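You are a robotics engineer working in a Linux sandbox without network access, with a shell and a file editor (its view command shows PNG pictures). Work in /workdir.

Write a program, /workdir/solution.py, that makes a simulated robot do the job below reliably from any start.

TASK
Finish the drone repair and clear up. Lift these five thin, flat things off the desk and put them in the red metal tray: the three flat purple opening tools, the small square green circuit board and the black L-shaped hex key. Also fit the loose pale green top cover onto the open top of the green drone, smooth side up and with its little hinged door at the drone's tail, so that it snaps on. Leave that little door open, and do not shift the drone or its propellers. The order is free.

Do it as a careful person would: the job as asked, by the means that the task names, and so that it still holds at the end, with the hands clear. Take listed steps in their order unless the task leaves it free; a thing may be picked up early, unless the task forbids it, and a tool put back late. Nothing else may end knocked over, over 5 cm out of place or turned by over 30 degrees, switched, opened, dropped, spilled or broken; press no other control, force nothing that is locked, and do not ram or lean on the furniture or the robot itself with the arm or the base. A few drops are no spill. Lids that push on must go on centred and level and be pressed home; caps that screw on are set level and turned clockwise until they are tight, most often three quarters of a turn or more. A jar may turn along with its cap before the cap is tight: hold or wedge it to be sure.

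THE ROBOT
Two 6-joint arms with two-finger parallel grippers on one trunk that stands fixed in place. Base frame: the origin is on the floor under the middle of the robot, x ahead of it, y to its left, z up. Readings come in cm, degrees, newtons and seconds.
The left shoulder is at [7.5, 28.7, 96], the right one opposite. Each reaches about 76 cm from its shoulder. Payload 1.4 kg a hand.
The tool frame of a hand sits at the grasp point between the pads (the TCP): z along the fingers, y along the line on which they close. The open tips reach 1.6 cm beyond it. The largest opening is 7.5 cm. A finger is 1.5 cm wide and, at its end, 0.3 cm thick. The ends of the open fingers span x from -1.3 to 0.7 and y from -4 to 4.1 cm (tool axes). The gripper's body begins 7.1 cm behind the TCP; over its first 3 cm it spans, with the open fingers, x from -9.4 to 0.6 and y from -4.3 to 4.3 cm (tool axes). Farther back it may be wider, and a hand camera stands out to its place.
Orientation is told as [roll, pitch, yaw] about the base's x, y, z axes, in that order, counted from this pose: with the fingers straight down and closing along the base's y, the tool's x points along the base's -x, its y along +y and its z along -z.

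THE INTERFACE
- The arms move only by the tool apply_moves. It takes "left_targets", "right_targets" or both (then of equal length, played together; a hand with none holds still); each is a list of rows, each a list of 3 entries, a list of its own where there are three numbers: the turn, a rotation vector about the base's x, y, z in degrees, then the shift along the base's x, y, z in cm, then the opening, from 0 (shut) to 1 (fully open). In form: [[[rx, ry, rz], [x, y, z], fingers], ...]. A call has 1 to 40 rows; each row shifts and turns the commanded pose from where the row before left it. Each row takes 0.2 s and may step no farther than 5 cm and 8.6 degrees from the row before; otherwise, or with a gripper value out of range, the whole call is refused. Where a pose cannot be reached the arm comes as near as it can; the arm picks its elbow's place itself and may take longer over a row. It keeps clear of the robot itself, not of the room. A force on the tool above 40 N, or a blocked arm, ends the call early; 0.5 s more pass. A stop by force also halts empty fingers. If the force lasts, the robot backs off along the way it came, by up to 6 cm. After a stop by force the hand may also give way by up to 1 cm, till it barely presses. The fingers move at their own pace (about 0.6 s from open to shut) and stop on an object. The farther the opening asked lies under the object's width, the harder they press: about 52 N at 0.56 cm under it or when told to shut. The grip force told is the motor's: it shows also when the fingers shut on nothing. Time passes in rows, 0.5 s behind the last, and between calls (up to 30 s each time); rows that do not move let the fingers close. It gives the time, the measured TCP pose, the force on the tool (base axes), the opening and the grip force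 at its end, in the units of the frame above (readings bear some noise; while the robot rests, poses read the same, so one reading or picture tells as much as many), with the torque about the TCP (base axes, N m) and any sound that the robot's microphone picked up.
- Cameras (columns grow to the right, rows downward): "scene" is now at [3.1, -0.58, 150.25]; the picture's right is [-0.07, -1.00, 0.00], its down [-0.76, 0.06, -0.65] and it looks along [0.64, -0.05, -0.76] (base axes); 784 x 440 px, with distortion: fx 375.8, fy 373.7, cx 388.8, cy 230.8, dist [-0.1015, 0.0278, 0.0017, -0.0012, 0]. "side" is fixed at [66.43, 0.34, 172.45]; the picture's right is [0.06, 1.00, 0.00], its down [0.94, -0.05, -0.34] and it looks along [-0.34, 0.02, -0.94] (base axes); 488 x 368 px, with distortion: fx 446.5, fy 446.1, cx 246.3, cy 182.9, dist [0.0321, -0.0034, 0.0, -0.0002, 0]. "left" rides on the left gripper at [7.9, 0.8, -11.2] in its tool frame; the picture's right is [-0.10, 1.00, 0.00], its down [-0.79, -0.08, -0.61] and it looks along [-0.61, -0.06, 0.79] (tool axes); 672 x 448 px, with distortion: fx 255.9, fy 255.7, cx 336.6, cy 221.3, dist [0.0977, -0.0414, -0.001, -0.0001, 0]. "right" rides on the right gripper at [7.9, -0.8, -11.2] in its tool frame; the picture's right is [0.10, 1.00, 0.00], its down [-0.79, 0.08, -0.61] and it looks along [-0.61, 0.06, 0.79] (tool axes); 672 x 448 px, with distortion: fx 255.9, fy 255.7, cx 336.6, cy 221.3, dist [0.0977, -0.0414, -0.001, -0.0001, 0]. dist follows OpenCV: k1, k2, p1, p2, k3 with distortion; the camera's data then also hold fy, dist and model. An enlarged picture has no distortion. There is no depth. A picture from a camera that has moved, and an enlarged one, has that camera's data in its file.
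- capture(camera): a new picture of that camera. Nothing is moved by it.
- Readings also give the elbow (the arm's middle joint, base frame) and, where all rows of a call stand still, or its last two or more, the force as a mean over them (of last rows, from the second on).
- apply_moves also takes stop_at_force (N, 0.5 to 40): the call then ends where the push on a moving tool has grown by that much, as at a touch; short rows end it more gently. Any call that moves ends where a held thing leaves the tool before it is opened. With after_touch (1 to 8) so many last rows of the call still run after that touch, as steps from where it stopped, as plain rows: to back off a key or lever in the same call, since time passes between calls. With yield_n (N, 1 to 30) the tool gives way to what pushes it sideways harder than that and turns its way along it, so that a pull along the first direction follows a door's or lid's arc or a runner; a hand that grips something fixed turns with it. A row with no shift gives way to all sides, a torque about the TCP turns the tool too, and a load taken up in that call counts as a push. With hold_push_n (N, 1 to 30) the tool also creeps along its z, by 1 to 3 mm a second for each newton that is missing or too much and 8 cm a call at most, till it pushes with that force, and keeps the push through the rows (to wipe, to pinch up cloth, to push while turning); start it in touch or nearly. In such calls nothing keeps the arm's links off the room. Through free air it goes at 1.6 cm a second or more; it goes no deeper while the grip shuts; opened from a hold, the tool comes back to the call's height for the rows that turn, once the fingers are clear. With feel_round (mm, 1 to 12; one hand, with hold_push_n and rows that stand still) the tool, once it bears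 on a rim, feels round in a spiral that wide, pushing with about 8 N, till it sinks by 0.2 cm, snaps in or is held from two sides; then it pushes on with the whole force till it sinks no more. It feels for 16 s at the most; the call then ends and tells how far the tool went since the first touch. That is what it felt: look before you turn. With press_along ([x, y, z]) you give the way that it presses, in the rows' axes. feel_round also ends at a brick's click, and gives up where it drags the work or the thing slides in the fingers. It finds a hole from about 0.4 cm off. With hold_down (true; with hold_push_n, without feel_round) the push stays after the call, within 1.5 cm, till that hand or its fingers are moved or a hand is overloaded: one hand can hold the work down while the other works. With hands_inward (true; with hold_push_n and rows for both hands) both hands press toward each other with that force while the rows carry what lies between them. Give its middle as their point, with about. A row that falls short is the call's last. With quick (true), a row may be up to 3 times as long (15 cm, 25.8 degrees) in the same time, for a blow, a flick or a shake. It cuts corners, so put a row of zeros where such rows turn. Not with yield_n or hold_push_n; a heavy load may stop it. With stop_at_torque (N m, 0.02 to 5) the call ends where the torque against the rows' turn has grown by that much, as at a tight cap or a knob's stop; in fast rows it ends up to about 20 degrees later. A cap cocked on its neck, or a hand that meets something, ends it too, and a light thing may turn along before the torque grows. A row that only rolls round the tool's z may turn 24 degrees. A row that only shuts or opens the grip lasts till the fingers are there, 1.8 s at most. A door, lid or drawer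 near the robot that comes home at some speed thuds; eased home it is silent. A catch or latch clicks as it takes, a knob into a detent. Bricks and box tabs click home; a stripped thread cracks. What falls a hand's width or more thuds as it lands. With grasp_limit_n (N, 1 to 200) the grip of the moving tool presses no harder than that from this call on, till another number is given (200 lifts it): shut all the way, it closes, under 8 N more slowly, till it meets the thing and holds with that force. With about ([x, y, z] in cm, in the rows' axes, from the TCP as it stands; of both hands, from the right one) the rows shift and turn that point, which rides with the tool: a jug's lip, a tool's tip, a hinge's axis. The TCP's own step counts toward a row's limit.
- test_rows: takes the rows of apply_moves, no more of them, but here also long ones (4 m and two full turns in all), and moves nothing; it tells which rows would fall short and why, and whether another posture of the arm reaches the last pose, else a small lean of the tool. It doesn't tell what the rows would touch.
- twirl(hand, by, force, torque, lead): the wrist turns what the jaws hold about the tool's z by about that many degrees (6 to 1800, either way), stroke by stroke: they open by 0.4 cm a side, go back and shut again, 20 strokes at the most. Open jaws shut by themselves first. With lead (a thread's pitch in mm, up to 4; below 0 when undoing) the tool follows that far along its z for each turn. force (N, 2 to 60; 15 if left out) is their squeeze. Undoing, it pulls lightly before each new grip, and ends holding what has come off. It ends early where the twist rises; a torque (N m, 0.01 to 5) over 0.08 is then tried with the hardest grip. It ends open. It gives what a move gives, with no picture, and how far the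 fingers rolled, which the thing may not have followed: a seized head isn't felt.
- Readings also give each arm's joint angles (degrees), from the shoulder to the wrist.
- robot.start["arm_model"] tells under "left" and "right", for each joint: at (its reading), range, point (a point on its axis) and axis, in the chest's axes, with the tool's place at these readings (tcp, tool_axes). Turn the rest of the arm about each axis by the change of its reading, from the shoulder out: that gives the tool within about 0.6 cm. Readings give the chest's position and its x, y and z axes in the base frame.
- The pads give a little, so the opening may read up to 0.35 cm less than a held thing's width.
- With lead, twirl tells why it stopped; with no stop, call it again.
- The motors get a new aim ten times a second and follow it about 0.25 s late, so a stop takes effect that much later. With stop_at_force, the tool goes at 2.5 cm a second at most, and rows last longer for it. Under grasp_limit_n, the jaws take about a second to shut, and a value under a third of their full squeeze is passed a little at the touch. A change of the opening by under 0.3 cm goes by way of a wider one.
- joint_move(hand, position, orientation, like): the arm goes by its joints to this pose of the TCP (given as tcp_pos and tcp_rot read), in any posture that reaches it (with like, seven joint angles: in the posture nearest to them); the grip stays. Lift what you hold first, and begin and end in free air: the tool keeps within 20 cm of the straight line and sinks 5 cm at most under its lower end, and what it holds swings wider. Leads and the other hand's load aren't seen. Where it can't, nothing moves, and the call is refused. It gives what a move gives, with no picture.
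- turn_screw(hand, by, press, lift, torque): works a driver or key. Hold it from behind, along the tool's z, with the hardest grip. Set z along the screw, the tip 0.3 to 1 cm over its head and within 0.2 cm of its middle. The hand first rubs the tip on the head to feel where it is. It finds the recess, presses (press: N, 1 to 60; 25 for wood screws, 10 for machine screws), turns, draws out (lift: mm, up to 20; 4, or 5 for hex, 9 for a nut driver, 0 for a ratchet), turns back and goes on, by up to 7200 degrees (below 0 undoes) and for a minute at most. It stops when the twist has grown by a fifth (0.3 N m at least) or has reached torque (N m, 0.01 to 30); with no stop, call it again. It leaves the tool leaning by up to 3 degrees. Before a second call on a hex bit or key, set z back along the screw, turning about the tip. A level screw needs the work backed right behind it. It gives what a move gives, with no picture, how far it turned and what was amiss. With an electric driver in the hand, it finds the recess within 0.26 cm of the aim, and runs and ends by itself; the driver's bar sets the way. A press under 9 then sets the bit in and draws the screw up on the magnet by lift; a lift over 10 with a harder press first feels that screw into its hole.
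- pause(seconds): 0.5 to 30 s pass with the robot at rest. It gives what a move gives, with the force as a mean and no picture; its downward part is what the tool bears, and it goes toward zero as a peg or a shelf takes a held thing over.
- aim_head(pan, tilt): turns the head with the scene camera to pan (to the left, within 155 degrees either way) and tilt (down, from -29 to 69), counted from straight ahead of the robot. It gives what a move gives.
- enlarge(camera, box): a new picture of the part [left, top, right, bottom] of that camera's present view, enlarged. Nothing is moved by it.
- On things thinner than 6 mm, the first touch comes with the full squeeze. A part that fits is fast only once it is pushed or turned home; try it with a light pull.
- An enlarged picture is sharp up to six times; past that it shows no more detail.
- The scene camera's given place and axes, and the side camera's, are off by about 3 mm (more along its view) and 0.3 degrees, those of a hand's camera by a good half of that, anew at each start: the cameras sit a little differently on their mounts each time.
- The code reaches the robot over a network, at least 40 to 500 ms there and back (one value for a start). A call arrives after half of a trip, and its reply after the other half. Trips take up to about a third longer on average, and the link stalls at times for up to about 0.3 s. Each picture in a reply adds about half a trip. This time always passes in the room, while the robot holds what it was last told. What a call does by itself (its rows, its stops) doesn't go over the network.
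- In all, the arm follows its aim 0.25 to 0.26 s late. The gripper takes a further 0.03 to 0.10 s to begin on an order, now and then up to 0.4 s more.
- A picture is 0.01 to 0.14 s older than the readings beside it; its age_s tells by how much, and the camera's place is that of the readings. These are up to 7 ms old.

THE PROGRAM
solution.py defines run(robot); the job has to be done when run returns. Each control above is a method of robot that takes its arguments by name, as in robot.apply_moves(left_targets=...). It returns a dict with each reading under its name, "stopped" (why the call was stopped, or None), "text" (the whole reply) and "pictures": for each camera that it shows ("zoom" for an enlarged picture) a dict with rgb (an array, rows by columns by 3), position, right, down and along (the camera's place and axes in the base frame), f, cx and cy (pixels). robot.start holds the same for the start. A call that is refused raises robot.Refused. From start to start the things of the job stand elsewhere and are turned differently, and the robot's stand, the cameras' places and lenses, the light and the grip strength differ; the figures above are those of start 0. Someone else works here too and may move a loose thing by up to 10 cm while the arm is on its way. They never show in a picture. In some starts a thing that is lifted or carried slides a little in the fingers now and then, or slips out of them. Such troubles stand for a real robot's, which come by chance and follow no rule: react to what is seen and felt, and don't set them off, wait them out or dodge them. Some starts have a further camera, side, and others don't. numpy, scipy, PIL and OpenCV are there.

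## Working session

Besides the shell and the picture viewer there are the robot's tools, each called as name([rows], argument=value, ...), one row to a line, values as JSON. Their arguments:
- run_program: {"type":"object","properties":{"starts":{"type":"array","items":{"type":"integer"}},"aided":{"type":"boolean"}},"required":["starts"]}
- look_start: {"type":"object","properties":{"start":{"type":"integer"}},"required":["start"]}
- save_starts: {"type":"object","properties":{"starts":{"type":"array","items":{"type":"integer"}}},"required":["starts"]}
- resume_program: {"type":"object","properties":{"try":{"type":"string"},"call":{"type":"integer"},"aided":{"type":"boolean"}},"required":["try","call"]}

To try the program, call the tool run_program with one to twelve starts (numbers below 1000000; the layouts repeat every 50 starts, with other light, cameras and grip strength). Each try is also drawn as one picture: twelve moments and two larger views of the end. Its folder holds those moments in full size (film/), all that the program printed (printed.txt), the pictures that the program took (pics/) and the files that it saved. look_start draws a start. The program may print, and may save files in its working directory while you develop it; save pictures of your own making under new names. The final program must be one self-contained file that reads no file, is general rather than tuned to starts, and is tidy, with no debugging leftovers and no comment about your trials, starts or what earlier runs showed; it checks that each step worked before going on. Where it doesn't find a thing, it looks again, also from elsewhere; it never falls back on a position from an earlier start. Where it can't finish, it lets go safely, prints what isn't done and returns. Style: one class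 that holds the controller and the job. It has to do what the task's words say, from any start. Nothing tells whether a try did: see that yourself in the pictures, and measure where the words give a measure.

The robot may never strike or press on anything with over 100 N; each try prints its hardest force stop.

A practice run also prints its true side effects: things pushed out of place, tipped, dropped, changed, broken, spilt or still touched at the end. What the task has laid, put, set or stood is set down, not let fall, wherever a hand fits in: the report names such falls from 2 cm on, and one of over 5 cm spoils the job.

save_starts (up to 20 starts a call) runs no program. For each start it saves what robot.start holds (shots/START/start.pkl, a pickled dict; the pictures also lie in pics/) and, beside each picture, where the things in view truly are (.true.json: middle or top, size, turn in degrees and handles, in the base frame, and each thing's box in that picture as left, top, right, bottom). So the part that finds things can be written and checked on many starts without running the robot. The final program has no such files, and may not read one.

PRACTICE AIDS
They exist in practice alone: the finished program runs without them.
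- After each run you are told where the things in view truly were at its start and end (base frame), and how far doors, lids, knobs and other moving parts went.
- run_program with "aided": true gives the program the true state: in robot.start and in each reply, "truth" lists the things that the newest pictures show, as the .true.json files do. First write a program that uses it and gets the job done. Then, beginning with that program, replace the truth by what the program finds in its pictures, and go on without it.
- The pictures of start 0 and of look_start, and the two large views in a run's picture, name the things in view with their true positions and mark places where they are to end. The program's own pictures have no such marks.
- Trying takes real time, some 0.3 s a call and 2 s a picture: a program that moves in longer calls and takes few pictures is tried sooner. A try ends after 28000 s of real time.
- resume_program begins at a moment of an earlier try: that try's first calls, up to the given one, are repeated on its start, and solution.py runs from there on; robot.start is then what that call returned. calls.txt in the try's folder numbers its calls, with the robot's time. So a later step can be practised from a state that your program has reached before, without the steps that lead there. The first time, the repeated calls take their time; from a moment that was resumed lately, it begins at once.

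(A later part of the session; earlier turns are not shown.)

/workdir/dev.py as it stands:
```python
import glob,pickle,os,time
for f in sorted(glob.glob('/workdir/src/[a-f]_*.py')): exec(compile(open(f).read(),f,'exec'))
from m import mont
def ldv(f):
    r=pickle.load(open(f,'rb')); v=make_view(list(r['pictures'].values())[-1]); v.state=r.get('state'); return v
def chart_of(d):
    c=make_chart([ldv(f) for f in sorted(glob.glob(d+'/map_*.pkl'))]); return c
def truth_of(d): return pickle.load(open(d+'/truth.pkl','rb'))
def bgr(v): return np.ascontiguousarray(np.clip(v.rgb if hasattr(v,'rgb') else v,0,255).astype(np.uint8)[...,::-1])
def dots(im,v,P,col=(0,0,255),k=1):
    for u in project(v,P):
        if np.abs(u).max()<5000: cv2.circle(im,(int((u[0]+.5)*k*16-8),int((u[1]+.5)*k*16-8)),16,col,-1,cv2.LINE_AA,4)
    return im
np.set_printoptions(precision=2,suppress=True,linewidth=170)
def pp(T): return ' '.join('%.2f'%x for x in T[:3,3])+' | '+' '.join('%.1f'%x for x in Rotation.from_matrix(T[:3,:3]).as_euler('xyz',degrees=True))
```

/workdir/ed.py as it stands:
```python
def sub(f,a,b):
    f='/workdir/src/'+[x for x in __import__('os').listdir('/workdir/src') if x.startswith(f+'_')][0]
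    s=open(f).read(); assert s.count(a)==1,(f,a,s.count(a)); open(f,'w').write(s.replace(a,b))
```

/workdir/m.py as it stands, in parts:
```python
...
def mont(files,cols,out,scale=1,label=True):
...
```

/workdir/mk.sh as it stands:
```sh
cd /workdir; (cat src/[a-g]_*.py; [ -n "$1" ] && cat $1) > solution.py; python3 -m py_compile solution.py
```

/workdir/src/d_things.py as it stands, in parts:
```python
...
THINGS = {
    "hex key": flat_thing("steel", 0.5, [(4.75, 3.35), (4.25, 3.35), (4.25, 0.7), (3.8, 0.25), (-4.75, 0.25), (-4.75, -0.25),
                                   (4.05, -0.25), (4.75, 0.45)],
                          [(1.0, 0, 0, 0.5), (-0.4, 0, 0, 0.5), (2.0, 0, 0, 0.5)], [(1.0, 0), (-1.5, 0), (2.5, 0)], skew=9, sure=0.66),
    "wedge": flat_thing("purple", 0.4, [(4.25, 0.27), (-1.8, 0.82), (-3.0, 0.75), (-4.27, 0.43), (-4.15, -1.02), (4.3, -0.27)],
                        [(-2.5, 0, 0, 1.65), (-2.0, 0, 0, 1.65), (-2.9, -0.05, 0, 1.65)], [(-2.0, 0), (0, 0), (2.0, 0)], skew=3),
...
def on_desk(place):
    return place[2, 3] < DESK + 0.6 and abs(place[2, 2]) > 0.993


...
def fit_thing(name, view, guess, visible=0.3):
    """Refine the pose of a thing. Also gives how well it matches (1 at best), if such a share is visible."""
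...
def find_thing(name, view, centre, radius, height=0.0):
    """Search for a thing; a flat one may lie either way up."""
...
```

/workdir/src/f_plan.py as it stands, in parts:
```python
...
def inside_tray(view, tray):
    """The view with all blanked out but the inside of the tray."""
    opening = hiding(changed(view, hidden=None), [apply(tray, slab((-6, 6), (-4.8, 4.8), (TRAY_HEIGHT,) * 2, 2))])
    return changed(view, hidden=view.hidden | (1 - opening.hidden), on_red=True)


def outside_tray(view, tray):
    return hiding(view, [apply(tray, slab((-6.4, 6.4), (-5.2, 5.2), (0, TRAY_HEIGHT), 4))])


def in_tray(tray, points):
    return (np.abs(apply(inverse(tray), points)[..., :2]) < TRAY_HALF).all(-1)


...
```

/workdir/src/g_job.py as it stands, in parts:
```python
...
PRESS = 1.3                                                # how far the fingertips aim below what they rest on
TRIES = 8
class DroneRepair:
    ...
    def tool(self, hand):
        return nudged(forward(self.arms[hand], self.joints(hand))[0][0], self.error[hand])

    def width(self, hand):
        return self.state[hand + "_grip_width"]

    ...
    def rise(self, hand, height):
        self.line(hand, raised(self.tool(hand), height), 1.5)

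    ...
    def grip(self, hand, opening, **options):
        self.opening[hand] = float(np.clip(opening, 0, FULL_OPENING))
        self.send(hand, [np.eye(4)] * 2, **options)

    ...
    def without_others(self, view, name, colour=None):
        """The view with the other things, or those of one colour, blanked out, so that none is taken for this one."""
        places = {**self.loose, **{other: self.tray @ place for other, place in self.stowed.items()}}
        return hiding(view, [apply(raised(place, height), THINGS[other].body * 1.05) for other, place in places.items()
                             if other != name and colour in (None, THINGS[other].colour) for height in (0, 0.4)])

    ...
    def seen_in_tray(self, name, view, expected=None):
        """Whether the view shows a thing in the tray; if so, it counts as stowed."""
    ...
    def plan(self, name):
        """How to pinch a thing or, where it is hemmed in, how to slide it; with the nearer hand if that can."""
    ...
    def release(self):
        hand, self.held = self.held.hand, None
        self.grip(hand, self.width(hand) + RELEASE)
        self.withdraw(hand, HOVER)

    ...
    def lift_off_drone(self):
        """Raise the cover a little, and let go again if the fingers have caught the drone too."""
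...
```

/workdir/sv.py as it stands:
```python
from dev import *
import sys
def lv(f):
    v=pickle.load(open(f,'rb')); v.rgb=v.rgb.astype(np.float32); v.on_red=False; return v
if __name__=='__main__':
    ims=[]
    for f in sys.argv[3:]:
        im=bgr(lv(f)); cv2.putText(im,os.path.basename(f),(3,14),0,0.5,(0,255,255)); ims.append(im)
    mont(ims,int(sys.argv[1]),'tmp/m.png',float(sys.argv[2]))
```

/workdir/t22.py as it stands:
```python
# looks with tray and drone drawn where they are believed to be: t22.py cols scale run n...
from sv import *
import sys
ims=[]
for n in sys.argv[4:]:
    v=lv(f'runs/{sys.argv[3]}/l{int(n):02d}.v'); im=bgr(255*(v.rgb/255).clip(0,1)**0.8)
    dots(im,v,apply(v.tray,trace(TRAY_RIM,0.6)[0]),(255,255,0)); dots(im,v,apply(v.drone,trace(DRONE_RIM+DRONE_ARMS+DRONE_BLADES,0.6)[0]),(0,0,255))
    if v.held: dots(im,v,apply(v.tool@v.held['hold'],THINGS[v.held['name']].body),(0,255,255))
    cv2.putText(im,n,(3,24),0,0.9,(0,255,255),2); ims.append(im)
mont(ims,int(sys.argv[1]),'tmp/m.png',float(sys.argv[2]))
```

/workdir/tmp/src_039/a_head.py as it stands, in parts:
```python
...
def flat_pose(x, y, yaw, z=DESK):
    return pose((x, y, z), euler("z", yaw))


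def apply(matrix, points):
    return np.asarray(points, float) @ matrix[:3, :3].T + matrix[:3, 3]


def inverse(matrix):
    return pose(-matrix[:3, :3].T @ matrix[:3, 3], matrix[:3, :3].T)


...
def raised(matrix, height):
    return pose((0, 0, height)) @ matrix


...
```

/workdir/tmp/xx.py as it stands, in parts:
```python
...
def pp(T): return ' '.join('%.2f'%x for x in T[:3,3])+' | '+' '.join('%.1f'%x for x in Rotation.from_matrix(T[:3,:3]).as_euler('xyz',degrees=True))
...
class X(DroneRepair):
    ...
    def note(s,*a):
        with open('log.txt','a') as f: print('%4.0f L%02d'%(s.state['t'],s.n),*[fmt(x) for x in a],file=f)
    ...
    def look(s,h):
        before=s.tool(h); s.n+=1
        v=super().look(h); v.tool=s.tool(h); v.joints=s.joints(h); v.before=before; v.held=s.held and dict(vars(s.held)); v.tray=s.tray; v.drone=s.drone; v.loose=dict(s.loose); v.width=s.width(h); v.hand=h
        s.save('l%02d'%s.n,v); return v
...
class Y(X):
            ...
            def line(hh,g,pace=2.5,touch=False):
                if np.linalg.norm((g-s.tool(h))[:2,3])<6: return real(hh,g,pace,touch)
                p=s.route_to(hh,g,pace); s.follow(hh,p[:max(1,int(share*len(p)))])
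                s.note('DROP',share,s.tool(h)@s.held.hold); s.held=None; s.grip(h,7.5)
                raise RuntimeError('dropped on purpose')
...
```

run_program(starts=[50,52,53,54,55,56])

```text
start 50: the program ran to its end; ended at 414 s after 225 calls; force stops 0; side effects: none; picture: runs/041_start50/film.png
truly, at the start (base frame, cm): hex key middle [36.9, -18.6, 75.2], turned -87.0 degrees; red battery tray top [42.5, -1.9, 75.2], turned -105.0 degrees; wide opening wedge middle [43.7, -11.0, 75.2], turned 90.0 degrees; pry tool middle [58.0, -19.9, 75.2], turned 162.0 degrees; steel case opener middle [56.6, -10.1, 75.2], turned -7.0 degrees; spare motor board middle [36.9, -28.7, 75.1], turned -75.0 degrees; camera drone middle [48.0, 16.7, 77.0], turned -100.0 degrees; rear right second propeller blade middle [37.6, 5.7, 78.0], turned to -3.7 degrees (shut 0.0, open 360.0); rear right motor middle [38.5, 8.9, 77.4], turned to -0.1 degrees (shut 0.0, open 360.0); rear right first propeller blade middle [41.2, 8.4, 78.0], turned to 0.0 degrees (shut 0.0, open 360.0); rear right drone arm middle [40.0, 10.8, 76.5], turned to 0.0 degrees (shut 0.0, open 100.0); chipped propeller blade middle [39.2, 24.3, 78.1], turned to -0.0 degrees (shut 0.0, open 360.0); rear left first propeller blade middle [41.2, 24.2, 78.0], turned to 0.0 degrees (shut 0.0, open 360.0); rear left drone arm middle [41.8, 24.8, 76.5], turned to 0.0 degrees (shut 0.0, open 100.0); rear left motor middle [40.8, 26.9, 77.4], turned to 0.0 degrees (shut 0.0, open 360.0); front right motor middle [51.1, 7.5, 79.5], turned to 0.0 degrees (shut 0.0, open 360.0)
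truly, at the end (base frame, cm): hex key middle [41.7, -2.8, 75.4], turned 120.0 degrees; red battery tray top [42.5, -1.9, 75.2], turned -105.0 degrees; wide opening wedge middle [43.5, -4.9, 75.8], turned 95.0 degrees; pry tool middle [41.3, -6.1, 75.4], turned 69.0 degrees; steel case opener middle [42.8, -0.2, 75.7], turned -72.0 degrees; spare motor board middle [41.3, -4.1, 75.8], turned -15.0 degrees; camera drone middle [47.9, 16.8, 77.0], turned -101.0 degrees; chipped propeller blade middle [39.2, 24.6, 78.1], turned to 0.5 degrees (shut 0.0, open 360.0); rear left first propeller blade middle [41.2, 24.4, 78.0], turned to 0.0 degrees (shut 0.0, open 360.0); rear left drone arm middle [41.8, 25.0, 76.5], turned to 0.0 degrees (shut 0.0, open 100.0); battery door middle [41.8, 18.0, 79.5], turned to 0.1 degrees (shut 75.0, open 0.0); front left first propeller blade middle [52.0, 23.5, 80.0], turned to 0.2 degrees (shut 0.0, open 360.0); front left second propeller blade middle [51.7, 22.5, 80.2], turned to 0.3 degrees (shut 0.0, open 360.0); screw of the front left first propeller blade middle [53.8, 25.4, 80.1], turned -104.0 degrees; front left motor middle [53.6, 25.0, 79.5], turned to 0.0 degrees (shut 0.0, open 360.0); screw of the front left second propeller blade middle [53.8, 24.4, 80.3], turned -104.0 degrees
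truly, parts that move: rear right second propeller blade turns from 0 (shut) to 360 (open) degrees: -3.7 at the start, -3.7 to -3.7 on the way, -3.7 at the end; rear right motor turns from 0 (shut) to 360 (open) degrees: -0.1 at the start, -0.1 to -0.1 on the way, -0.1 at the end; rear right first propeller blade turns from 0 (shut) to 360 (open) degrees: 0 at the start, 0 to 0 on the way, 0 at the end; rear right drone arm turns from 0 (shut) to 100 (open) degrees: 0 at the start, 0 to 0 on the way, 0 at the end; chipped propeller blade turns from 0 (shut) to 360 (open) degrees: -0 at the start, -0 to 0.5 on the way, 0.5 at the end; rear left first propeller blade turns from 0 (shut) to 360 (open) degrees: 0 at the start, 0 to 0 on the way, 0 at the end; rear left drone arm turns from 0 (shut) to 100 (open) degrees: 0 at the start, 0 to 0.1 on the way, 0 at the end; rear left motor turns from 0 (shut) to 360 (open) degrees: 0 at the start, 0 to 0 on the way, 0 at the end
Done: the five things are in the tray and the cover is on the drone.
snapped True t 411.2 cpu 127

start 52: the program ran to its end; ended at 434 s after 219 calls; force stops 0; side effects: pry tool was dropped, not set down; pry tool was let fall 7 cm into its place; picture: runs/041_start52/film.png
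truly, at the start (base frame, cm): hex key middle [41.0, -18.2, 75.2], turned 153.0 degrees; red battery tray top [50.3, -1.5, 75.2], turned -89.0 degrees; wide opening wedge middle [47.6, -10.4, 75.2], turned 95.0 degrees; pry tool middle [54.6, -27.9, 75.2], turned 162.0 degrees; steel case opener middle [51.1, -15.6, 75.2], turned -112.0 degrees; spare motor board middle [48.0, -41.0, 75.1], turned -29.0 degrees; camera drone middle [41.5, 13.5, 77.0], turned -96.0 degrees; rear right second propeller blade middle [32.0, 1.8, 78.0], turned to -0.0 degrees (shut 0.0, open 360.0); rear right motor middle [32.5, 5.1, 77.4], turned to 0.0 degrees (shut 0.0, open 360.0); rear right first propeller blade middle [35.2, 4.7, 78.0], turned to 0.0 degrees (shut 0.0, open 360.0); rear right drone arm middle [33.9, 7.0, 76.5], turned to 0.0 degrees (shut 0.0, open 100.0); chipped propeller blade middle [32.2, 20.5, 78.1], turned to -0.0 degrees (shut 0.0, open 360.0); front right motor middle [45.2, 4.5, 79.5], turned to 0.0 degrees (shut 0.0, open 360.0); front right second propeller blade middle [45.5, 1.3, 80.1], turned to -0.0 degrees (shut 0.0, open 360.0); rear left first propeller blade middle [34.2, 20.5, 78.0], turned to 0.0 degrees (shut 0.0, open 360.0); front right drone arm middle [44.8, 5.9, 78.1], turned to 0.0 degrees (shut 0.0, open 100.0)
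truly, at the end (base frame, cm): hex key middle [50.1, -4.4, 75.4], turned 172.0 degrees; red battery tray top [50.3, -1.5, 75.2], turned -89.0 degrees; wide opening wedge middle [52.6, -3.8, 75.9], turned 129.0 degrees; pry tool middle [51.5, -0.8, 75.4], turned -82.0 degrees; steel case opener middle [50.3, -0.6, 75.7], turned -50.0 degrees; spare motor board middle [49.7, -1.6, 76.1], turned 83.0 degrees; camera drone middle [41.5, 13.4, 77.0], turned -96.0 degrees; chipped propeller blade middle [32.2, 20.4, 78.1], turned to 0.4 degrees (shut 0.0, open 360.0); rear left first propeller blade middle [34.2, 20.4, 78.0], turned to 0.6 degrees (shut 0.0, open 360.0); rear left drone arm middle [34.7, 21.0, 76.5], turned to 0.0 degrees (shut 0.0, open 100.0); screw of the front left first propeller blade middle [46.6, 22.5, 80.1], turned -99.0 degrees; front left first propeller blade middle [45.0, 20.3, 80.0], turned to 0.6 degrees (shut 0.0, open 360.0); battery door middle [35.3, 14.1, 79.5], turned to 0.1 degrees (shut 75.0, open 0.0); front left motor middle [46.4, 22.0, 79.5], turned to 0.2 degrees (shut 0.0, open 360.0); screw of the front left second propeller blade middle [46.8, 21.5, 80.3], turned -99.0 degrees; front left second propeller blade middle [44.8, 19.4, 80.2], turned to 0.5 degrees (shut 0.0, open 360.0)
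truly, parts that move: rear right second propeller blade turns from 0 (shut) to 360 (open) degrees: -0 at the start, -0 to -0 on the way, -0 at the end; rear right motor turns from 0 (shut) to 360 (open) degrees: 0 at the start, 0 to 0 on the way, 0 at the end; rear right first propeller blade turns from 0 (shut) to 360 (open) degrees: 0 at the start, 0 to 0 on the way, 0 at the end; rear right drone arm turns from 0 (shut) to 100 (open) degrees: 0 at the start, 0 to 0 on the way, 0 at the end; chipped propeller blade turns from 0 (shut) to 360 (open) degrees: -0 at the start, -0 to 0.4 on the way, 0.4 at the end; front right motor turns from 0 (shut) to 360 (open) degrees: 0 at the start, 0 to 0.1 on the way, 0.1 at the end; front right second propeller blade turns from 0 (shut) to 360 (open) degrees: -0 at the start, -0 to -0 on the way, -0 at the end; rear left first propeller blade turns from 0 (shut) to 360 (open) degrees: 0 at the start, 0 to 0.6 on the way, 0.6 at the end
Setback: the right arm stopped in row 4 (right hand): the held thing left the tool; the commanded pose is now the measured one
Done: the five things are in the tray and the cover is on the drone.
snapped True t 431.1 cpu 155

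start 53: the program ran to its end; ended at 497 s after 243 calls; force stops 0; side effects: none; picture: runs/041_start53/film.png
truly, at the start (base frame, cm): hex key middle [35.1, -22.3, 75.2], turned 62.0 degrees; red battery tray top [41.5, -2.8, 75.2], turned 90.0 degrees; wide opening wedge middle [38.7, -11.0, 75.2], turned 90.0 degrees; pry tool middle [45.9, -13.9, 75.2], turned -85.0 degrees; steel case opener middle [48.7, -24.5, 75.2], turned -115.0 degrees; spare motor board middle [45.6, -31.7, 75.1], turned -141.0 degrees; camera drone middle [42.0, 10.8, 77.1], turned -106.0 degrees; rear right second propeller blade middle [30.6, 1.0, 78.2], turned to -0.2 degrees (shut 0.0, open 360.0); rear right motor middle [31.7, 4.1, 77.5], turned to 0.5 degrees (shut 0.0, open 360.0); rear right first propeller blade middle [34.3, 3.6, 78.1], turned to 4.3 degrees (shut 0.0, open 360.0); rear right drone arm middle [33.4, 5.8, 76.6], turned to 0.0 degrees (shut 0.0, open 100.0); chipped propeller blade middle [34.0, 19.4, 78.0], turned to -0.0 degrees (shut 0.0, open 360.0); rear left first propeller blade middle [36.0, 19.1, 77.9], turned to 0.2 degrees (shut 0.0, open 360.0); front right second propeller blade middle [43.8, -1.7, 80.3], turned to -0.3 degrees (shut 0.0, open 360.0); rear left motor middle [35.8, 21.8, 77.3], turned to 0.1 degrees (shut 0.0, open 360.0); front right motor middle [44.1, 1.4, 79.7], turned to 0.1 degrees (shut 0.0, open 360.0)
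truly, at the end (base frame, cm): hex key middle [41.7, -1.8, 75.4], turned -52.0 degrees; red battery tray top [41.5, -2.8, 75.2], turned 90.0 degrees; wide opening wedge middle [39.6, -3.9, 75.3], turned -133.0 degrees; pry tool middle [39.1, -5.3, 75.6], turned 50.0 degrees; steel case opener middle [38.5, -2.9, 75.9], turned -21.0 degrees; spare motor board middle [39.0, -2.8, 76.2], turned -97.0 degrees; camera drone middle [41.8, 10.9, 77.1], turned -106.0 degrees; chipped propeller blade middle [33.8, 19.4, 78.0], turned to 0.4 degrees (shut 0.0, open 360.0); rear left first propeller blade middle [35.9, 19.1, 77.9], turned to 0.9 degrees (shut 0.0, open 360.0); rear left drone arm middle [36.4, 19.6, 76.5], turned to 0.0 degrees (shut 0.0, open 100.0); battery door middle [35.9, 12.6, 79.5], turned to 0.1 degrees (shut 75.0, open 0.0); screw of the front left first propeller blade middle [48.4, 19.0, 80.1], turned -109.0 degrees; front left first propeller blade middle [46.5, 17.1, 80.0], turned to 0.5 degrees (shut 0.0, open 360.0); front left second propeller blade middle [46.1, 16.2, 80.2], turned to 0.6 degrees (shut 0.0, open 360.0); front left motor middle [48.1, 18.6, 79.5], turned to 0.2 degrees (shut 0.0, open 360.0); screw of the front left second propeller blade middle [48.4, 18.0, 80.2], turned -109.0 degrees
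truly, parts that move: rear right second propeller blade turns from 0 (shut) to 360 (open) degrees: -0.2 at the start, -0.2 to -0.2 on the way, -0.2 at the end; rear right motor turns from 0 (shut) to 360 (open) degrees: 0.5 at the start, 0.5 to 0.5 on the way, 0.5 at the end; rear right first propeller blade turns from 0 (shut) to 360 (open) degrees: 4.3 at the start, 4.3 to 4.3 on the way, 4.3 at the end; rear right drone arm turns from 0 (shut) to 100 (open) degrees: 0 at the start, 0 to 0 on the way, -0 at the end; chipped propeller blade turns from 0 (shut) to 360 (open) degrees: -0 at the start, -0 to 0.4 on the way, 0.4 at the end; rear left first propeller blade turns from 0 (shut) to 360 (open) degrees: 0.2 at the start, 0.2 to 0.9 on the way, 0.9 at the end; front right second propeller blade turns from 0 (shut) to 360 (open) degrees: -0.3 at the start, -0.3 to -0.3 on the way, -0.3 at the end; rear left motor turns from 0 (shut) to 360 (open) degrees: 0.1 at the start, 0.1 to 0.6 on the way, 0.6 at the end
Setback: the pry tool is no longer where it was
Done: the five things are in the tray and the cover is on the drone.
snapped True t 493.0 cpu 168

start 54: the program ran to its end; ended at 513 s after 264 calls; force stops 0; side effects: none; picture: runs/041_start54/film.png
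truly, at the start (base frame, cm): hex key middle [41.4, -18.3, 75.2], turned -85.0 degrees; red battery tray top [53.0, -2.5, 75.2], turned -175.0 degrees; wide opening wedge middle [52.4, -17.3, 75.2], turned 93.0 degrees; pry tool middle [60.2, -15.3, 75.2], turned -173.0 degrees; steel case opener middle [57.1, -25.3, 75.2], turned 167.0 degrees; spare motor board middle [62.2, -26.8, 75.1], turned -162.0 degrees; camera drone middle [46.5, 14.0, 77.0], turned -82.0 degrees; rear right motor middle [39.8, 3.8, 77.4], turned to 0.0 degrees (shut 0.0, open 360.0); rear right second propeller blade middle [40.1, 0.4, 78.0], turned to -0.0 degrees (shut 0.0, open 360.0); chipped propeller blade middle [35.7, 18.7, 78.1], turned to -0.0 degrees (shut 0.0, open 360.0); rear right drone arm middle [40.7, 6.0, 76.5], turned to 0.0 degrees (shut 0.0, open 100.0); rear right first propeller blade middle [42.4, 4.1, 78.0], turned to 0.0 degrees (shut 0.0, open 360.0); rear left first propeller blade middle [37.7, 19.2, 78.0], turned to 0.0 degrees (shut 0.0, open 360.0); rear left motor middle [36.5, 21.6, 77.4], turned to 0.0 degrees (shut 0.0, open 360.0); rear left drone arm middle [38.0, 19.9, 76.5], turned to 0.0 degrees (shut 0.0, open 100.0); front left second propeller blade middle [48.3, 20.7, 80.2], turned to 0.0 degrees (shut 0.0, open 360.0)
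truly, at the end (base frame, cm): hex key middle [52.5, -3.2, 75.4], turned -82.0 degrees; red battery tray top [53.0, -2.5, 75.2], turned -175.0 degrees; wide opening wedge middle [53.8, -3.6, 75.7], turned 131.0 degrees; pry tool middle [53.5, -5.1, 76.4], turned -55.0 degrees; steel case opener middle [53.2, -4.9, 76.0], turned 84.0 degrees; spare motor board middle [52.5, -1.4, 76.0], turned -130.0 degrees; camera drone middle [46.4, 13.9, 77.0], turned -82.0 degrees; chipped propeller blade middle [35.6, 18.4, 78.1], turned to 0.0 degrees (shut 0.0, open 360.0); rear left first propeller blade middle [37.6, 19.0, 78.0], turned to 0.5 degrees (shut 0.0, open 360.0); rear left drone arm middle [37.9, 19.7, 76.5], turned to 0.0 degrees (shut 0.0, open 100.0); screw of the front left first propeller blade middle [49.1, 24.0, 80.1], turned -85.0 degrees; front left motor middle [49.0, 23.5, 79.5], turned to 0.0 degrees (shut 0.0, open 360.0); screw of the front left second propeller blade middle [49.5, 23.1, 80.3], turned -85.0 degrees; front left first propeller blade middle [48.1, 21.6, 80.0], turned to 0.2 degrees (shut 0.0, open 360.0); front left second propeller blade middle [48.1, 20.6, 80.2], turned to 0.1 degrees (shut 0.0, open 360.0); front left drone arm middle [48.8, 22.1, 78.1], turned to 0.0 degrees (shut 0.0, open 100.0)
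truly, parts that move: rear right motor turns from 0 (shut) to 360 (open) degrees: 0 at the start, 0 to 0 on the way, 0 at the end; rear right second propeller blade turns from 0 (shut) to 360 (open) degrees: -0 at the start, -0.3 to -0 on the way, -0.3 at the end; chipped propeller blade turns from 0 (shut) to 360 (open) degrees: -0 at the start, -0 to -0 on the way, 0 at the end; rear right drone arm turns from 0 (shut) to 100 (open) degrees: 0 at the start, 0 to 0 on the way, 0 at the end; rear right first propeller blade turns from 0 (shut) to 360 (open) degrees: 0 at the start, 0 to 0.7 on the way, 0.7 at the end; rear left first propeller blade turns from 0 (shut) to 360 (open) degrees: 0 at the start, 0 to 0.5 on the way, 0.5 at the end; rear left motor turns from 0 (shut) to 360 (open) degrees: 0 at the start, 0 to 0.3 on the way, 0.3 at the end; rear left drone arm turns from 0 (shut) to 100 (open) degrees: 0 at the start, 0 to 0 on the way, 0 at the end
Done: the five things are in the tray and the cover is on the drone.
snapped True t 513.3 cpu 181

start 55: the program ran to its end; ended at 392 s after 213 calls; force stops 0; side effects: none; picture: runs/041_start55/film.png
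truly, at the start (base frame, cm): hex key middle [39.6, -20.1, 75.2], turned 5.0 degrees; red battery tray top [48.9, -2.3, 75.2], turned -129.0 degrees; wide opening wedge middle [44.7, -13.1, 75.2], turned 83.0 degrees; pry tool middle [50.5, -23.7, 75.2], turned -137.0 degrees; steel case opener middle [56.2, -15.6, 75.2], turned -165.0 degrees; spare motor board middle [56.6, -32.3, 75.1], turned -74.0 degrees; camera drone middle [44.1, 14.6, 77.0], turned -11.0 degrees; rear left motor middle [33.7, 7.6, 77.4], turned to 0.0 degrees (shut 0.0, open 360.0); chipped propeller blade middle [36.2, 6.0, 78.1], turned to -0.0 degrees (shut 0.0, open 360.0); rear left first propeller blade middle [36.3, 8.0, 78.0], turned to 0.0 degrees (shut 0.0, open 360.0); rear left drone arm middle [35.8, 8.6, 76.5], turned to 0.0 degrees (shut 0.0, open 100.0); front left first propeller blade middle [37.4, 18.8, 80.0], turned to 0.0 degrees (shut 0.0, open 360.0); front left second propeller blade middle [38.3, 18.5, 80.2], turned to 0.0 degrees (shut 0.0, open 360.0); front left motor middle [35.9, 20.3, 79.5], turned to -0.0 degrees (shut 0.0, open 360.0); front left drone arm middle [37.1, 19.6, 78.1], turned to 0.0 degrees (shut 0.0, open 100.0); drone camera middle [44.8, 21.1, 77.1], turned to 0.0 degrees (shut 0.0, open -85.0)
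truly, at the end (base frame, cm): hex key middle [48.1, -3.4, 75.4], turned 144.0 degrees; red battery tray top [48.9, -2.3, 75.2], turned -129.0 degrees; wide opening wedge middle [47.9, -4.5, 75.4], turned -143.0 degrees; pry tool middle [50.0, -1.6, 75.7], turned -168.0 degrees; steel case opener middle [51.1, 0.7, 75.6], turned 51.0 degrees; spare motor board middle [47.7, -2.3, 75.9], turned -127.0 degrees; camera drone middle [44.1, 14.7, 77.0], turned -12.0 degrees; screw of the front left second propeller blade middle [36.5, 20.7, 80.3], turned -15.0 degrees; front left motor middle [36.0, 20.4, 79.5], turned to -0.0 degrees (shut 0.0, open 360.0); front left first propeller blade middle [37.5, 18.9, 80.0], turned to 0.2 degrees (shut 0.0, open 360.0); front left drone arm middle [37.2, 19.7, 78.1], turned to 0.0 degrees (shut 0.0, open 100.0); front left second propeller blade middle [38.4, 18.6, 80.2], turned to 0.2 degrees (shut 0.0, open 360.0); drone camera middle [44.8, 21.1, 77.1], turned to 0.0 degrees (shut 0.0, open -85.0); drone top cover middle [43.9, 15.6, 79.0], turned -11.0 degrees
truly, parts that move: rear left motor turns from 0 (shut) to 360 (open) degrees: 0 at the start, 0 to 0 on the way, 0 at the end; chipped propeller blade turns from 0 (shut) to 360 (open) degrees: -0 at the start, -0 to -0 on the way, -0 at the end; rear left first propeller blade turns from 0 (shut) to 360 (open) degrees: 0 at the start, 0 to 0 on the way, -0 at the end; rear left drone arm turns from 0 (shut) to 100 (open) degrees: 0 at the start, 0 to 0 on the way, 0 at the end; front left first propeller blade turns from 0 (shut) to 360 (open) degrees: 0 at the start, 0 to 0.2 on the way, 0.2 at the end; front left second propeller blade turns from 0 (shut) to 360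 (open) degrees: 0 at the start, 0 to 0.2 on the way, 0.2 at the end; front left motor turns from 0 (shut) to 360 (open) degrees: -0 at the start, -0 to -0 on the way, -0 at the end; front left drone arm turns from 0 (shut) to 100 (open) degrees: 0 at the start, 0 to 0 on the way, 0 at the end
Done: the five things are in the tray and the cover is on the drone.
snapped True t 391.4 cpu 134

start 56: the program ran to its end; ended at 511 s after 244 calls; force stops 0; side effects: none; picture: runs/041_start56/film.png
truly, at the start (base frame, cm): hex key middle [44.2, -21.0, 75.2], turned -107.0 degrees; red battery tray top [53.8, 3.7, 75.2], turned -84.0 degrees; wide opening wedge middle [44.8, -9.9, 75.2], turned -2.0 degrees; pry tool middle [56.9, -19.0, 75.2], turned 83.0 degrees; steel case opener middle [61.7, -7.3, 75.2], turned 0.0 degrees; spare motor board middle [51.4, -11.4, 75.1], turned -157.0 degrees; camera drone middle [52.3, 18.7, 77.0], turned 145.0 degrees; front right first propeller blade middle [41.7, 17.3, 80.1], turned to -0.0 degrees (shut 0.0, open 360.0); front right second propeller blade middle [39.7, 21.0, 80.1], turned to -0.0 degrees (shut 0.0, open 360.0); front right motor middle [42.6, 19.7, 79.5], turned to 0.0 degrees (shut 0.0, open 360.0); front right drone arm middle [44.1, 19.4, 78.1], turned to 0.0 degrees (shut 0.0, open 100.0); drone camera middle [49.1, 13.1, 77.1], turned to 0.0 degrees (shut 0.0, open -85.0); front left second propeller blade middle [56.0, 12.9, 80.2], turned to 0.0 degrees (shut 0.0, open 360.0); front left first propeller blade middle [56.7, 12.3, 80.0], turned to 0.0 degrees (shut 0.0, open 360.0); rear right first propeller blade middle [47.6, 28.4, 78.0], turned to 0.0 degrees (shut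 0.0, open 360.0); red battery tray middle [53.8, 3.7, 76.7], turned -84.0 degrees
truly, at the end (base frame, cm): hex key middle [54.3, 4.4, 75.4], turned -159.0 degrees; red battery tray top [53.8, 3.7, 75.2], turned -84.0 degrees; wide opening wedge middle [55.3, 4.6, 75.4], turned -58.0 degrees; pry tool middle [54.5, 2.0, 75.4], turned 111.0 degrees; steel case opener middle [52.9, 4.1, 76.1], turned -51.0 degrees; spare motor board middle [51.0, 4.2, 75.8], turned -69.0 degrees; camera drone middle [52.3, 18.8, 77.0], turned 144.0 degrees; rear right second propeller blade middle [46.8, 32.8, 78.0], turned to 0.5 degrees (shut 0.0, open 360.0); front right second propeller blade middle [39.8, 21.2, 80.1], turned to 0.4 degrees (shut 0.0, open 360.0); screw of the rear right second propeller blade middle [48.6, 30.8, 78.1], turned 141.0 degrees; rear right first propeller blade middle [47.8, 28.6, 78.0], turned to 0.2 degrees (shut 0.0, open 360.0); screw of the rear right first propeller blade middle [49.6, 30.7, 78.1], turned 141.0 degrees; rear right motor middle [49.4, 30.7, 77.4], turned to -0.0 degrees (shut 0.0, open 360.0); screw of the front right first propeller blade middle [42.9, 19.8, 80.2], turned 141.0 degrees; front right motor middle [42.7, 20.0, 79.5], turned to 0.1 degrees (shut 0.0, open 360.0); front right first propeller blade middle [41.7, 17.6, 80.1], turned to 0.9 degrees (shut 0.0, open 360.0)
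truly, parts that move: front right first propeller blade turns from 0 (shut) to 360 (open) degrees: -0 at the start, -0 to 0.9 on the way, 0.9 at the end; front right second propeller blade turns from 0 (shut) to 360 (open) degrees: -0 at the start, -0 to 0.4 on the way, 0.4 at the end; front right motor turns from 0 (shut) to 360 (open) degrees: 0 at the start, 0 to 0.1 on the way, 0.1 at the end; front right drone arm turns from 0 (shut) to 100 (open) degrees: 0 at the start, 0 to 0.1 on the way, 0 at the end; drone camera turns from 0 (shut) to -85 (open) degrees: 0 at the start, 0 to 0 on the way, 0 at the end; front left second propeller blade turns from 0 (shut) to 360 (open) degrees: 0 at the start, -0.4 to 0.1 on the way, -0.4 at the end; front left first propeller blade turns from 0 (shut) to 360 (open) degrees: 0 at the start, -0.3 to 0 on the way, -0.3 at the end; rear right first propeller blade turns from 0 (shut) to 360 (open) degrees: 0 at the start, 0 to 0.2 on the way, 0.2 at the end
Done: the five things are in the tray and the cover is on the drone.
snapped True t 506.1 cpu 156
```

```bash
cd /workdir; grep -n "pry\|EVENT\|SETBACK" runs/041_start52/log.txt | cut -c1-200 | head -20; echo; grep -n "pry\|EVENT\|SETBACK" runs/041_start53/log.txt | cut -c1-200 | head -24; grep -l "let fall" runs/*/printed.txt runs/*/*.txt 2>/dev/null | head
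```

```text
6:   8 L00 stock pry tool 0.97 [54.97 -28.32 75.00 | 0.0 0.0 76.8]
35: 144 L15 plan pry tool right 54.92 -28.54 75.06 h-103 t10 s0 op2.5 cost 1.1/2.9 -> 50.99 0.08 76.52 h30 t20 s0
36: 155 L16 spot pry tool 0.96 [55.12 -28.29 75.00 | 0.0 0.0 76.6]
37: 166 L17 spot pry tool 0.95 [55.11 -28.27 75.00 | 0.0 0.0 76.4]
38: 174 L17 touch pry tool [55.07 -28.16 76.84 | -180.0 10.1 76.7]
39: 175 L17 shut pry tool 0.79 [55.13 -28.16 76.82 | 179.8 9.9 77.3]
40: 175 L18 hold pry tool 0.94 [0.25 0.02 -0.00 | 0.0 -0.0 0.2]
41: 179 L19 hold pry tool 0.95 [0.09 0.00 -0.00 | 0.0 -0.0 0.6]
42: 188 L20 hold pry tool 0.96 [0.12 0.02 0.02 | -0.0 -0.0 0.3]
45: 193 L20 EVENT thud stopped in row 4 (right hand): the held thing left the tool; the commanded pose is now the measured one 51.07 -0.10 83.07 h22 t19 s0
46: 193 L20 SETBACK the right arm stopped in row 4 (right hand): the held thing left the tool; the commanded pose is now the measured one
52: 199 L20 stock pry tool 0 None
53: 226 L21 search pry tool 0 None
54: 226 L21 in tray pry tool 0.99 [51.15 -4.77 75.65 | 0.0 0.0 25.1]
93: 416 L43 EVENT snap None 41.40 13.80 78.64 h-4 t30 s-1
100: 431 L44 stock pry tool 0 None

6:   9 L00 stock pry tool 0.95 [45.83 -14.28 75.00 | 0.0 0.0 9.7]
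35: 145 L15 plan pry tool right 45.73 -14.30 75.00 h10 t-0 s0 op2.5 cost 1.0/3.1 -> 40.28 -4.98 75.70 h150 t-0 s0
36: 158 L16 spot pry tool 0.96 [45.87 -14.32 75.00 | 0.0 0.0 9.8]
37: 168 L17 spot pry tool -0.00 [45.87 -14.32 75.00 | 0.0 0.0 9.8]
38: 168 L17 SETBACK the pry tool is no longer where it was
43: 178 L17 stock pry tool 0.95 [36.41 -15.55 75.00 | 0.0 0.0 9.9]
45: 178 L17 plan pry tool right 36.31 -15.57 75.00 h10 t-0 s0 op2.5 cost 1.0/2.3 -> 40.33 -5.08 75.31 h150 t-0 s0
46: 206 L18 spot pry tool 0.95 [36.44 -15.60 75.00 | 0.0 0.0 9.6]
47: 216 L19 spot pry tool 1.01 [36.49 -15.64 75.00 | 0.0 0.0 9.0]
48: 223 L19 touch pry tool [36.35 -15.66 76.70 | 180.0 -0.2 -171.2]
49: 225 L19 shut pry tool 0.80 [36.37 -15.74 76.71 | -179.8 -0.1 -171.1]
50: 225 L20 hold pry tool 0.95 [-0.07 0.02 -0.00 | -0.0 -0.0 0.7]
51: 229 L21 hold pry tool 0.92 [0.05 0.09 0.00 | -0.0 -0.0 0.5]
52: 239 L22 hold pry tool 1.07 [-1.28 -0.29 0.02 | -0.1 -0.0 -3.6]
55: 247 L23 hold pry tool 0.94 [-0.11 -0.21 0.02 | -1.4 -0.2 -7.8]
57: 259 L24 in tray pry tool 0.61 [0.57 -0.08 -0.90 | -2.1 9.7 -10.4]
101: 480 L47 EVENT snap None 42.40 10.30 79.46 h-28 t-0 s0
109: 493 L48 stock pry tool 0 None
```

View /workdir/runs/041_start52/film.png

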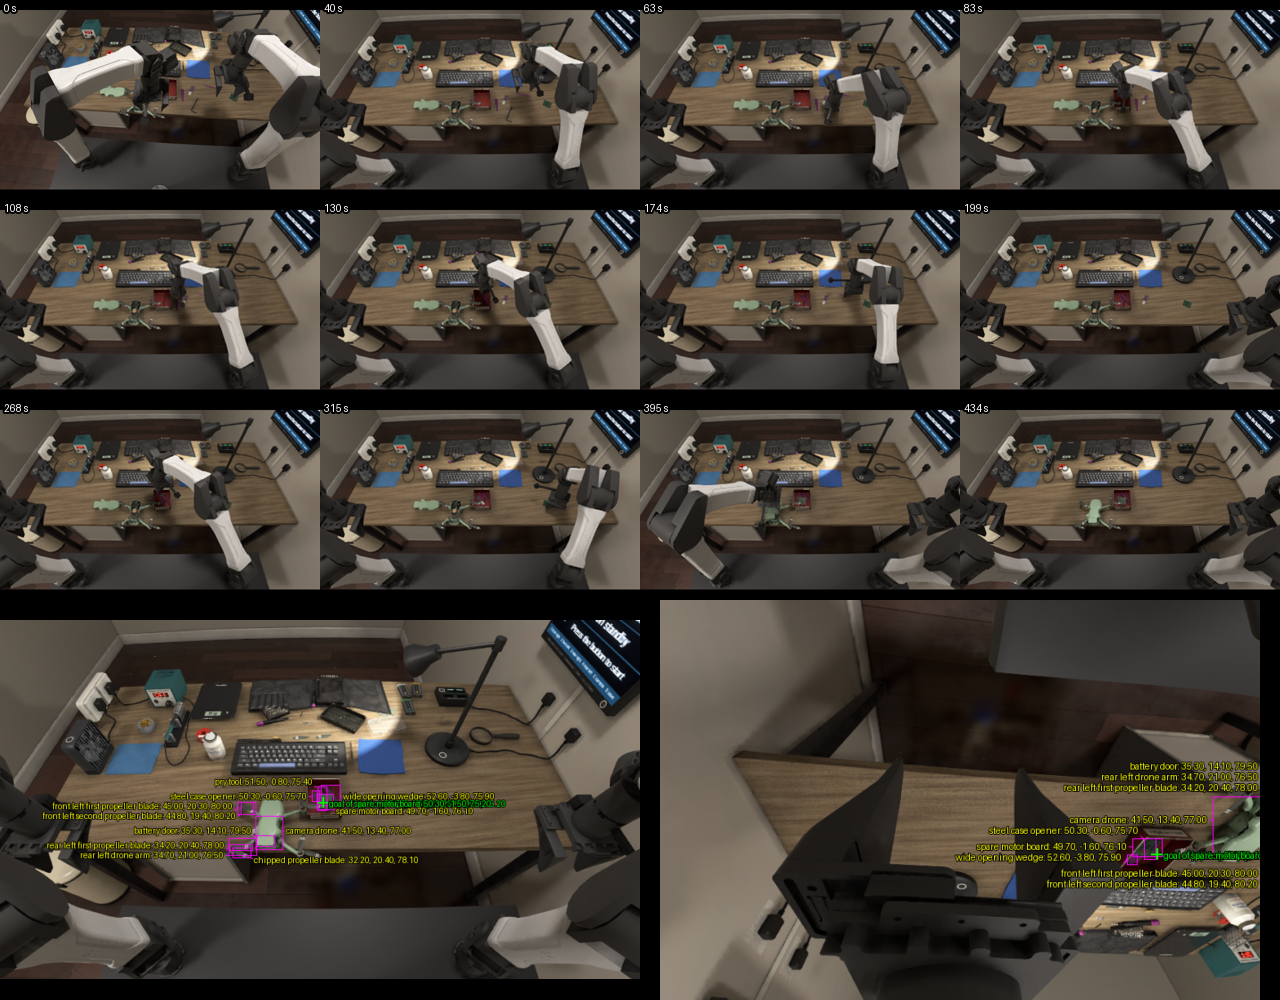

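```bash
cd /workdir; python3 t22.py 2 0.9 041_start52 20 21; sed -n 43,60p runs/041_start52/log.txt | cut -c1-150; grep "in tray" runs/041_start52/log.txt; grep -n "" runs/041_start52/calls.txt | sed -n 95,112p | cut -c1-110
```

```text
 188 L20 tray 0.77 [-0.00 -0.01 0.02 | 0.0 0.1 0.0]
 188 L20 berth 1.32 [50.81 -0.18 77.79 | -180.0 20.0 -158.0]
 193 L20 EVENT thud stopped in row 4 (right hand): the held thing left the tool; the commanded pose is now the measured one 51.07 -0.10 83.07 h22 t19 
 193 L20 SETBACK the right arm stopped in row 4 (right hand): the held thing left the tool; the commanded pose is now the measured one
 199 L20 stock tray 0.93 [50.70 -1.91 75.01 | 0.0 -0.2 1.7]
 199 L20 stock drone 1.00 [41.91 13.10 74.99 | -0.1 0.0 -3.5]
 199 L20 stock board 0.98 [48.43 -41.45 75.00 | 0.0 0.0 61.3]
 199 L20 stock case opener 0.98 [51.58 -15.92 75.00 | 0.0 0.0 -24.1]
 199 L20 stock cover 0.87 [47.40 29.72 75.00 | 0.0 -0.1 -87.3]
 199 L20 stock pry tool 0 None
 226 L21 search pry tool 0 None
 226 L21 in tray pry tool 0.99 [51.15 -4.77 75.65 | 0.0 0.0 25.1]
 226 L21 plan case opener right 52.42 -16.29 75.15 h-24 t20 s0 op4.0 cost 1.6/3.7 -> 52.11 0.12 76.64 h30 t30 s0
 235 L22 spot case opener 0.93 [51.55 -15.92 75.00 | 0.0 0.0 -23.3]
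 243 L23 spot case opener 0.89 [51.56 -15.89 75.00 | 0.0 0.0 -24.3]
 251 L23 touch case opener [51.64 -16.02 76.84 | -179.9 19.7 155.7]
 253 L23 shut case opener 2.02 [51.80 -16.06 76.84 | -179.8 20.1 155.8]
 253 L24 hold case opener 1.05 [-0.33 0.21 0.00 | 0.0 -0.0 5.6]
  90 L08 in tray hex key 0.75 [-0.52 0.13 -1.11 | 0.9 -10.3 -2.6]
 144 L15 in tray wedge 1.00 [-0.25 -0.08 -0.96 | -1.3 -9.8 10.5]
 226 L21 in tray pry tool 0.99 [51.15 -4.77 75.65 | 0.0 0.0 25.1]
 284 L28 in tray case opener 0.74 [-0.24 -0.10 -0.23 | 1.7 0.1 2.4]
 347 L35 in tray board 0.81 [0.31 0.15 -1.18 | 0.5 -9.8 -1.9]
95:95 192.6 s apply_moves
96:96 198.0 s apply_moves
97:97 199.2 s aim_head
98:98 199.4 s capture
99:99 199.8 s enlarge
100:100 200.2 s enlarge
101:101 200.5 s enlarge
102:102 200.9 s enlarge
103:103 201.2 s enlarge
104:104 201.6 s enlarge
105:105 201.9 s enlarge
106:106 202.3 s enlarge
107:107 226.1 s apply_moves
108:108 226.4 s capture
109:109 234.7 s apply_moves
110:110 234.9 s capture
111:111 238.8 s apply_moves
112:112 240.2 s apply_moves
```

View /workdir/tmp/m.png

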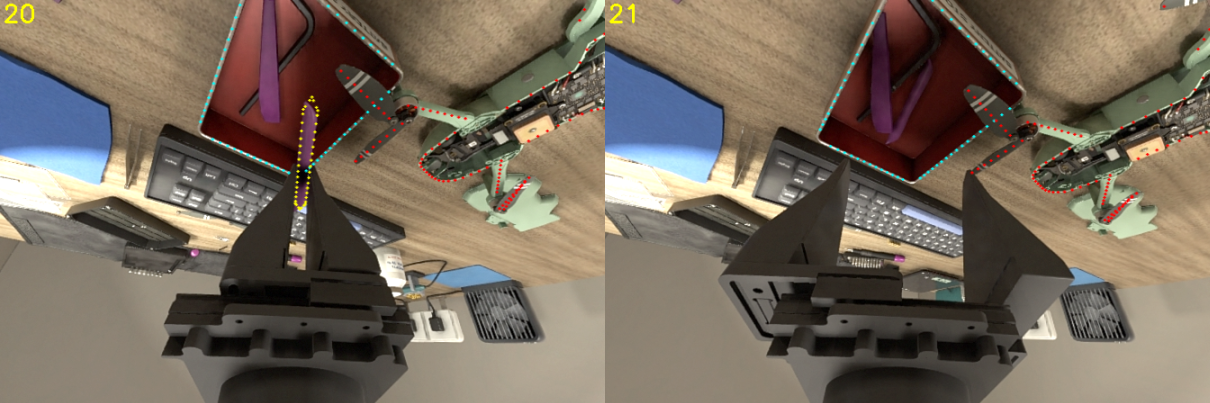

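```bash
cd /workdir; cat > t51.py <<'E'
from sv import *
v=lv('runs/041_start52/l21.v'); im=bgr(255*(v.rgb/255).clip(0,1)**0.7)
dots(im,v,apply(flat_pose(51.15,-4.77,25.1,75.65),THINGS['pry tool'].body),(0,255,255))
dots(im,v,apply(flat_pose(51.9,-1.2,8,75.4),THINGS['pry tool'].body),(0,255,0))
w=lv('runs/041_start52/l15.v'); i2=bgr(255*(w.rgb/255).clip(0,1)**0.7)
p,s=find_thing('wedge',inside_tray(w,w.tray),w.tray[:3,3],9,0.45); print(pp(p),s)
dots(i2,w,apply(p,THINGS['wedge'].body),(0,255,255)); dots(im,v,apply(p,THINGS['wedge'].body),(255,255,0))
mont([i2[:300,150:500],im[:300,150:500]],2,'tmp/m.png',1.6)
E
python3 t51.py; sed -n 22,35p runs/041_start52/log.txt | cut -c1-150
```

```text
50.80 -3.64 75.45 | 0.0 0.0 -152.2 1.0084364238297245
  90 L08 plan wedge right 50.63 -10.60 75.06 h0 t10 s0 op2.8 cost 1.7/3.7 -> 51.67 -1.06 76.98 h30 t20 s0
  95 L09 spot wedge 1.00 [47.90 -10.60 75.00 | 0.0 0.0 -180.0]
 106 L10 spot wedge 1.00 [47.90 -10.60 75.00 | 0.0 0.0 -180.0]
 113 L10 touch wedge [50.47 -10.63 76.85 | 179.9 10.3 -179.8]
 115 L10 shut wedge 1.55 [50.56 -10.74 76.87 | -179.9 10.5 -179.8]
 115 L11 hold wedge 0.93 [-0.10 -0.12 -0.00 | 0.0 -0.0 -3.1]
 118 L12 hold wedge 0.93 [0.06 0.04 0.00 | 0.0 0.0 -0.1]
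 123 L13 hold wedge 0.98 [0.13 0.04 0.02 | -0.0 -0.0 0.1]
 123 L13 tray 0.77 [0.50 -0.06 0.04 | 0.0 -0.1 0.1]
 123 L13 berth 2.20 [52.71 -3.13 78.72 | -180.0 20.0 -158.0]
 131 L14 hold wedge 1.06 [-0.07 -0.10 -0.01 | 0.4 0.0 -2.2]
 131 L14 tray 0.85 [-0.02 0.01 0.03 | 0.1 0.0 -0.1]
 144 L15 in tray wedge 1.00 [-0.25 -0.08 -0.96 | -1.3 -9.8 10.5]
 144 L15 plan pry tool right 54.92 -28.54 75.06 h-103 t10 s0 op2.5 cost 1.1/2.9 -> 50.99 0.08 76.52 h30 t20 s0
```

View /workdir/tmp/m.png

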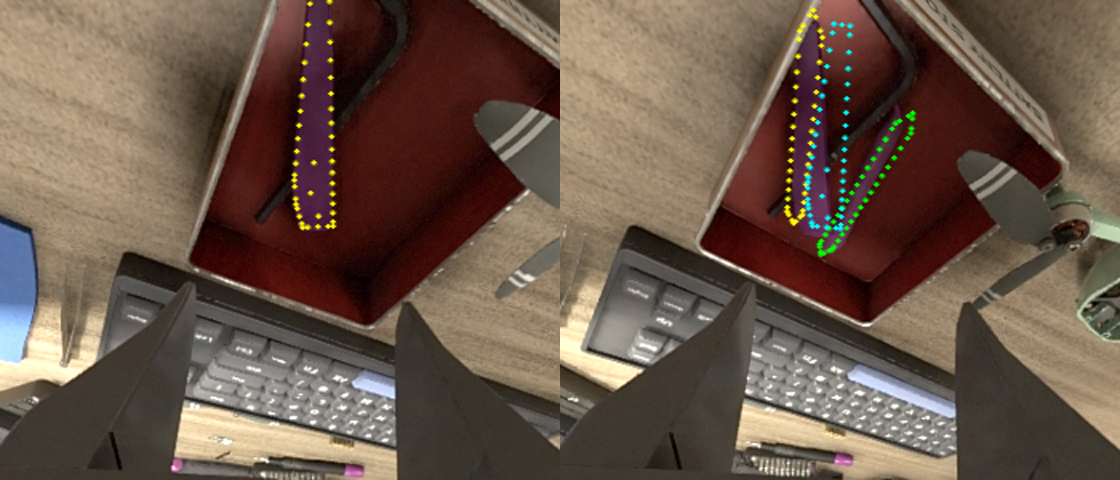

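```bash
cd /workdir; cat > tmp/e1.py <<'E'
from ed import sub
sub('g','''            if name != "cover" and self.holds[name]:
                if self.seen_in_tray(name, self.without_others(view, name, THINGS[name].colour)):
                    return
        raise RuntimeError(f"the {name} is nowhere to be seen")
''','''            if name != "cover" and self.holds[name] and self.search_tray(name, view):
                return
        raise RuntimeError(f"the {name} is nowhere to be seen")

    def search_tray(self, name, view):
        """Whether a thing is in the tray, beside those known to be there. One that fell in is to be laid down anew."""
        for other, place in self.stowed.items():
            place, score = fit_thing(other, inside_tray(view, self.tray), self.tray @ place)
            if score > 0.5:
                self.stowed[other] = inverse(self.tray) @ place
        found = self.seen_in_tray(name, self.without_others(view, name, THINGS[name].colour))
        if found and name not in self.set_down and self.failures[name] < TRIES:
            self.loose[name] = self.tray @ self.stowed.pop(name)
        return found
''')
sub('g','''        self.snapped = False   ''','''        self.set_down = set()                                  # those that were laid there, rather than fell in
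        self.snapped = False   ''')
sub('g','''        view, expected = outside_tray(self.without_others(self.look(hand), name), self.tray), self.loose[name]
''','''        view, expected = self.without_others(self.look(hand), name), self.loose[name]
        view = (inside_tray if in_tray(self.tray, expected[:3, 3]) else outside_tray)(view, self.tray)
''')
sub('g','''        hand = plan.hand
        self.line(hand, raised(goal, -PRESS if on_desk(self.loose[name]) else 0.1), 0.5, touch=True)
''','''        hand, perched = plan.hand, name == "cover" and not on_desk(self.loose[name])
        self.line(hand, raised(goal, 0.1 if perched else -PRESS), 0.5, touch=True)
''')
sub('g','''        place = self.loose.pop(name)
''','''        place = self.loose.pop(name)
        self.set_down.discard(name)
''')
sub('g','''        if not on_desk(place):
            self.lift_off_drone()''','''        if perched:
            self.lift_off_drone()''')
sub('g','''        place = self.tool(hand) @ self.held.hold
        self.release()
''','''        place = self.tool(hand) @ self.held.hold
        self.set_down.add(name)
        self.release()
''')
E
PYTHONPATH=. python3 tmp/e1.py
cat > x20.py <<'E'

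class Y(X):
    dropped=set()
    def missing(s): return [n for n in super().missing() if n!='cover']
    def check_tray(s):
        h,n=s.held.hand,s.held.name
        if n not in s.dropped and len(s.dropped)<5:
            s.dropped.add(n); s.rise(h,max(0.5,82.5-(s.tool(h)@s.held.hold)[2,3]))
            s.note('DROP',n,s.tool(h)@s.held.hold); s.held=None; s.grip(h,s.width(h)+2)
            raise RuntimeError('dropped on purpose '+n)
        super().check_tray()
def run(robot):
    s=Y(robot); s.run(); print(s.set_down,'t',s.state['t'])
E
cat xdbg.py x20.py > tmp/xx.py; sh mk.sh tmp/xx.py
```

```text
(no output)
```

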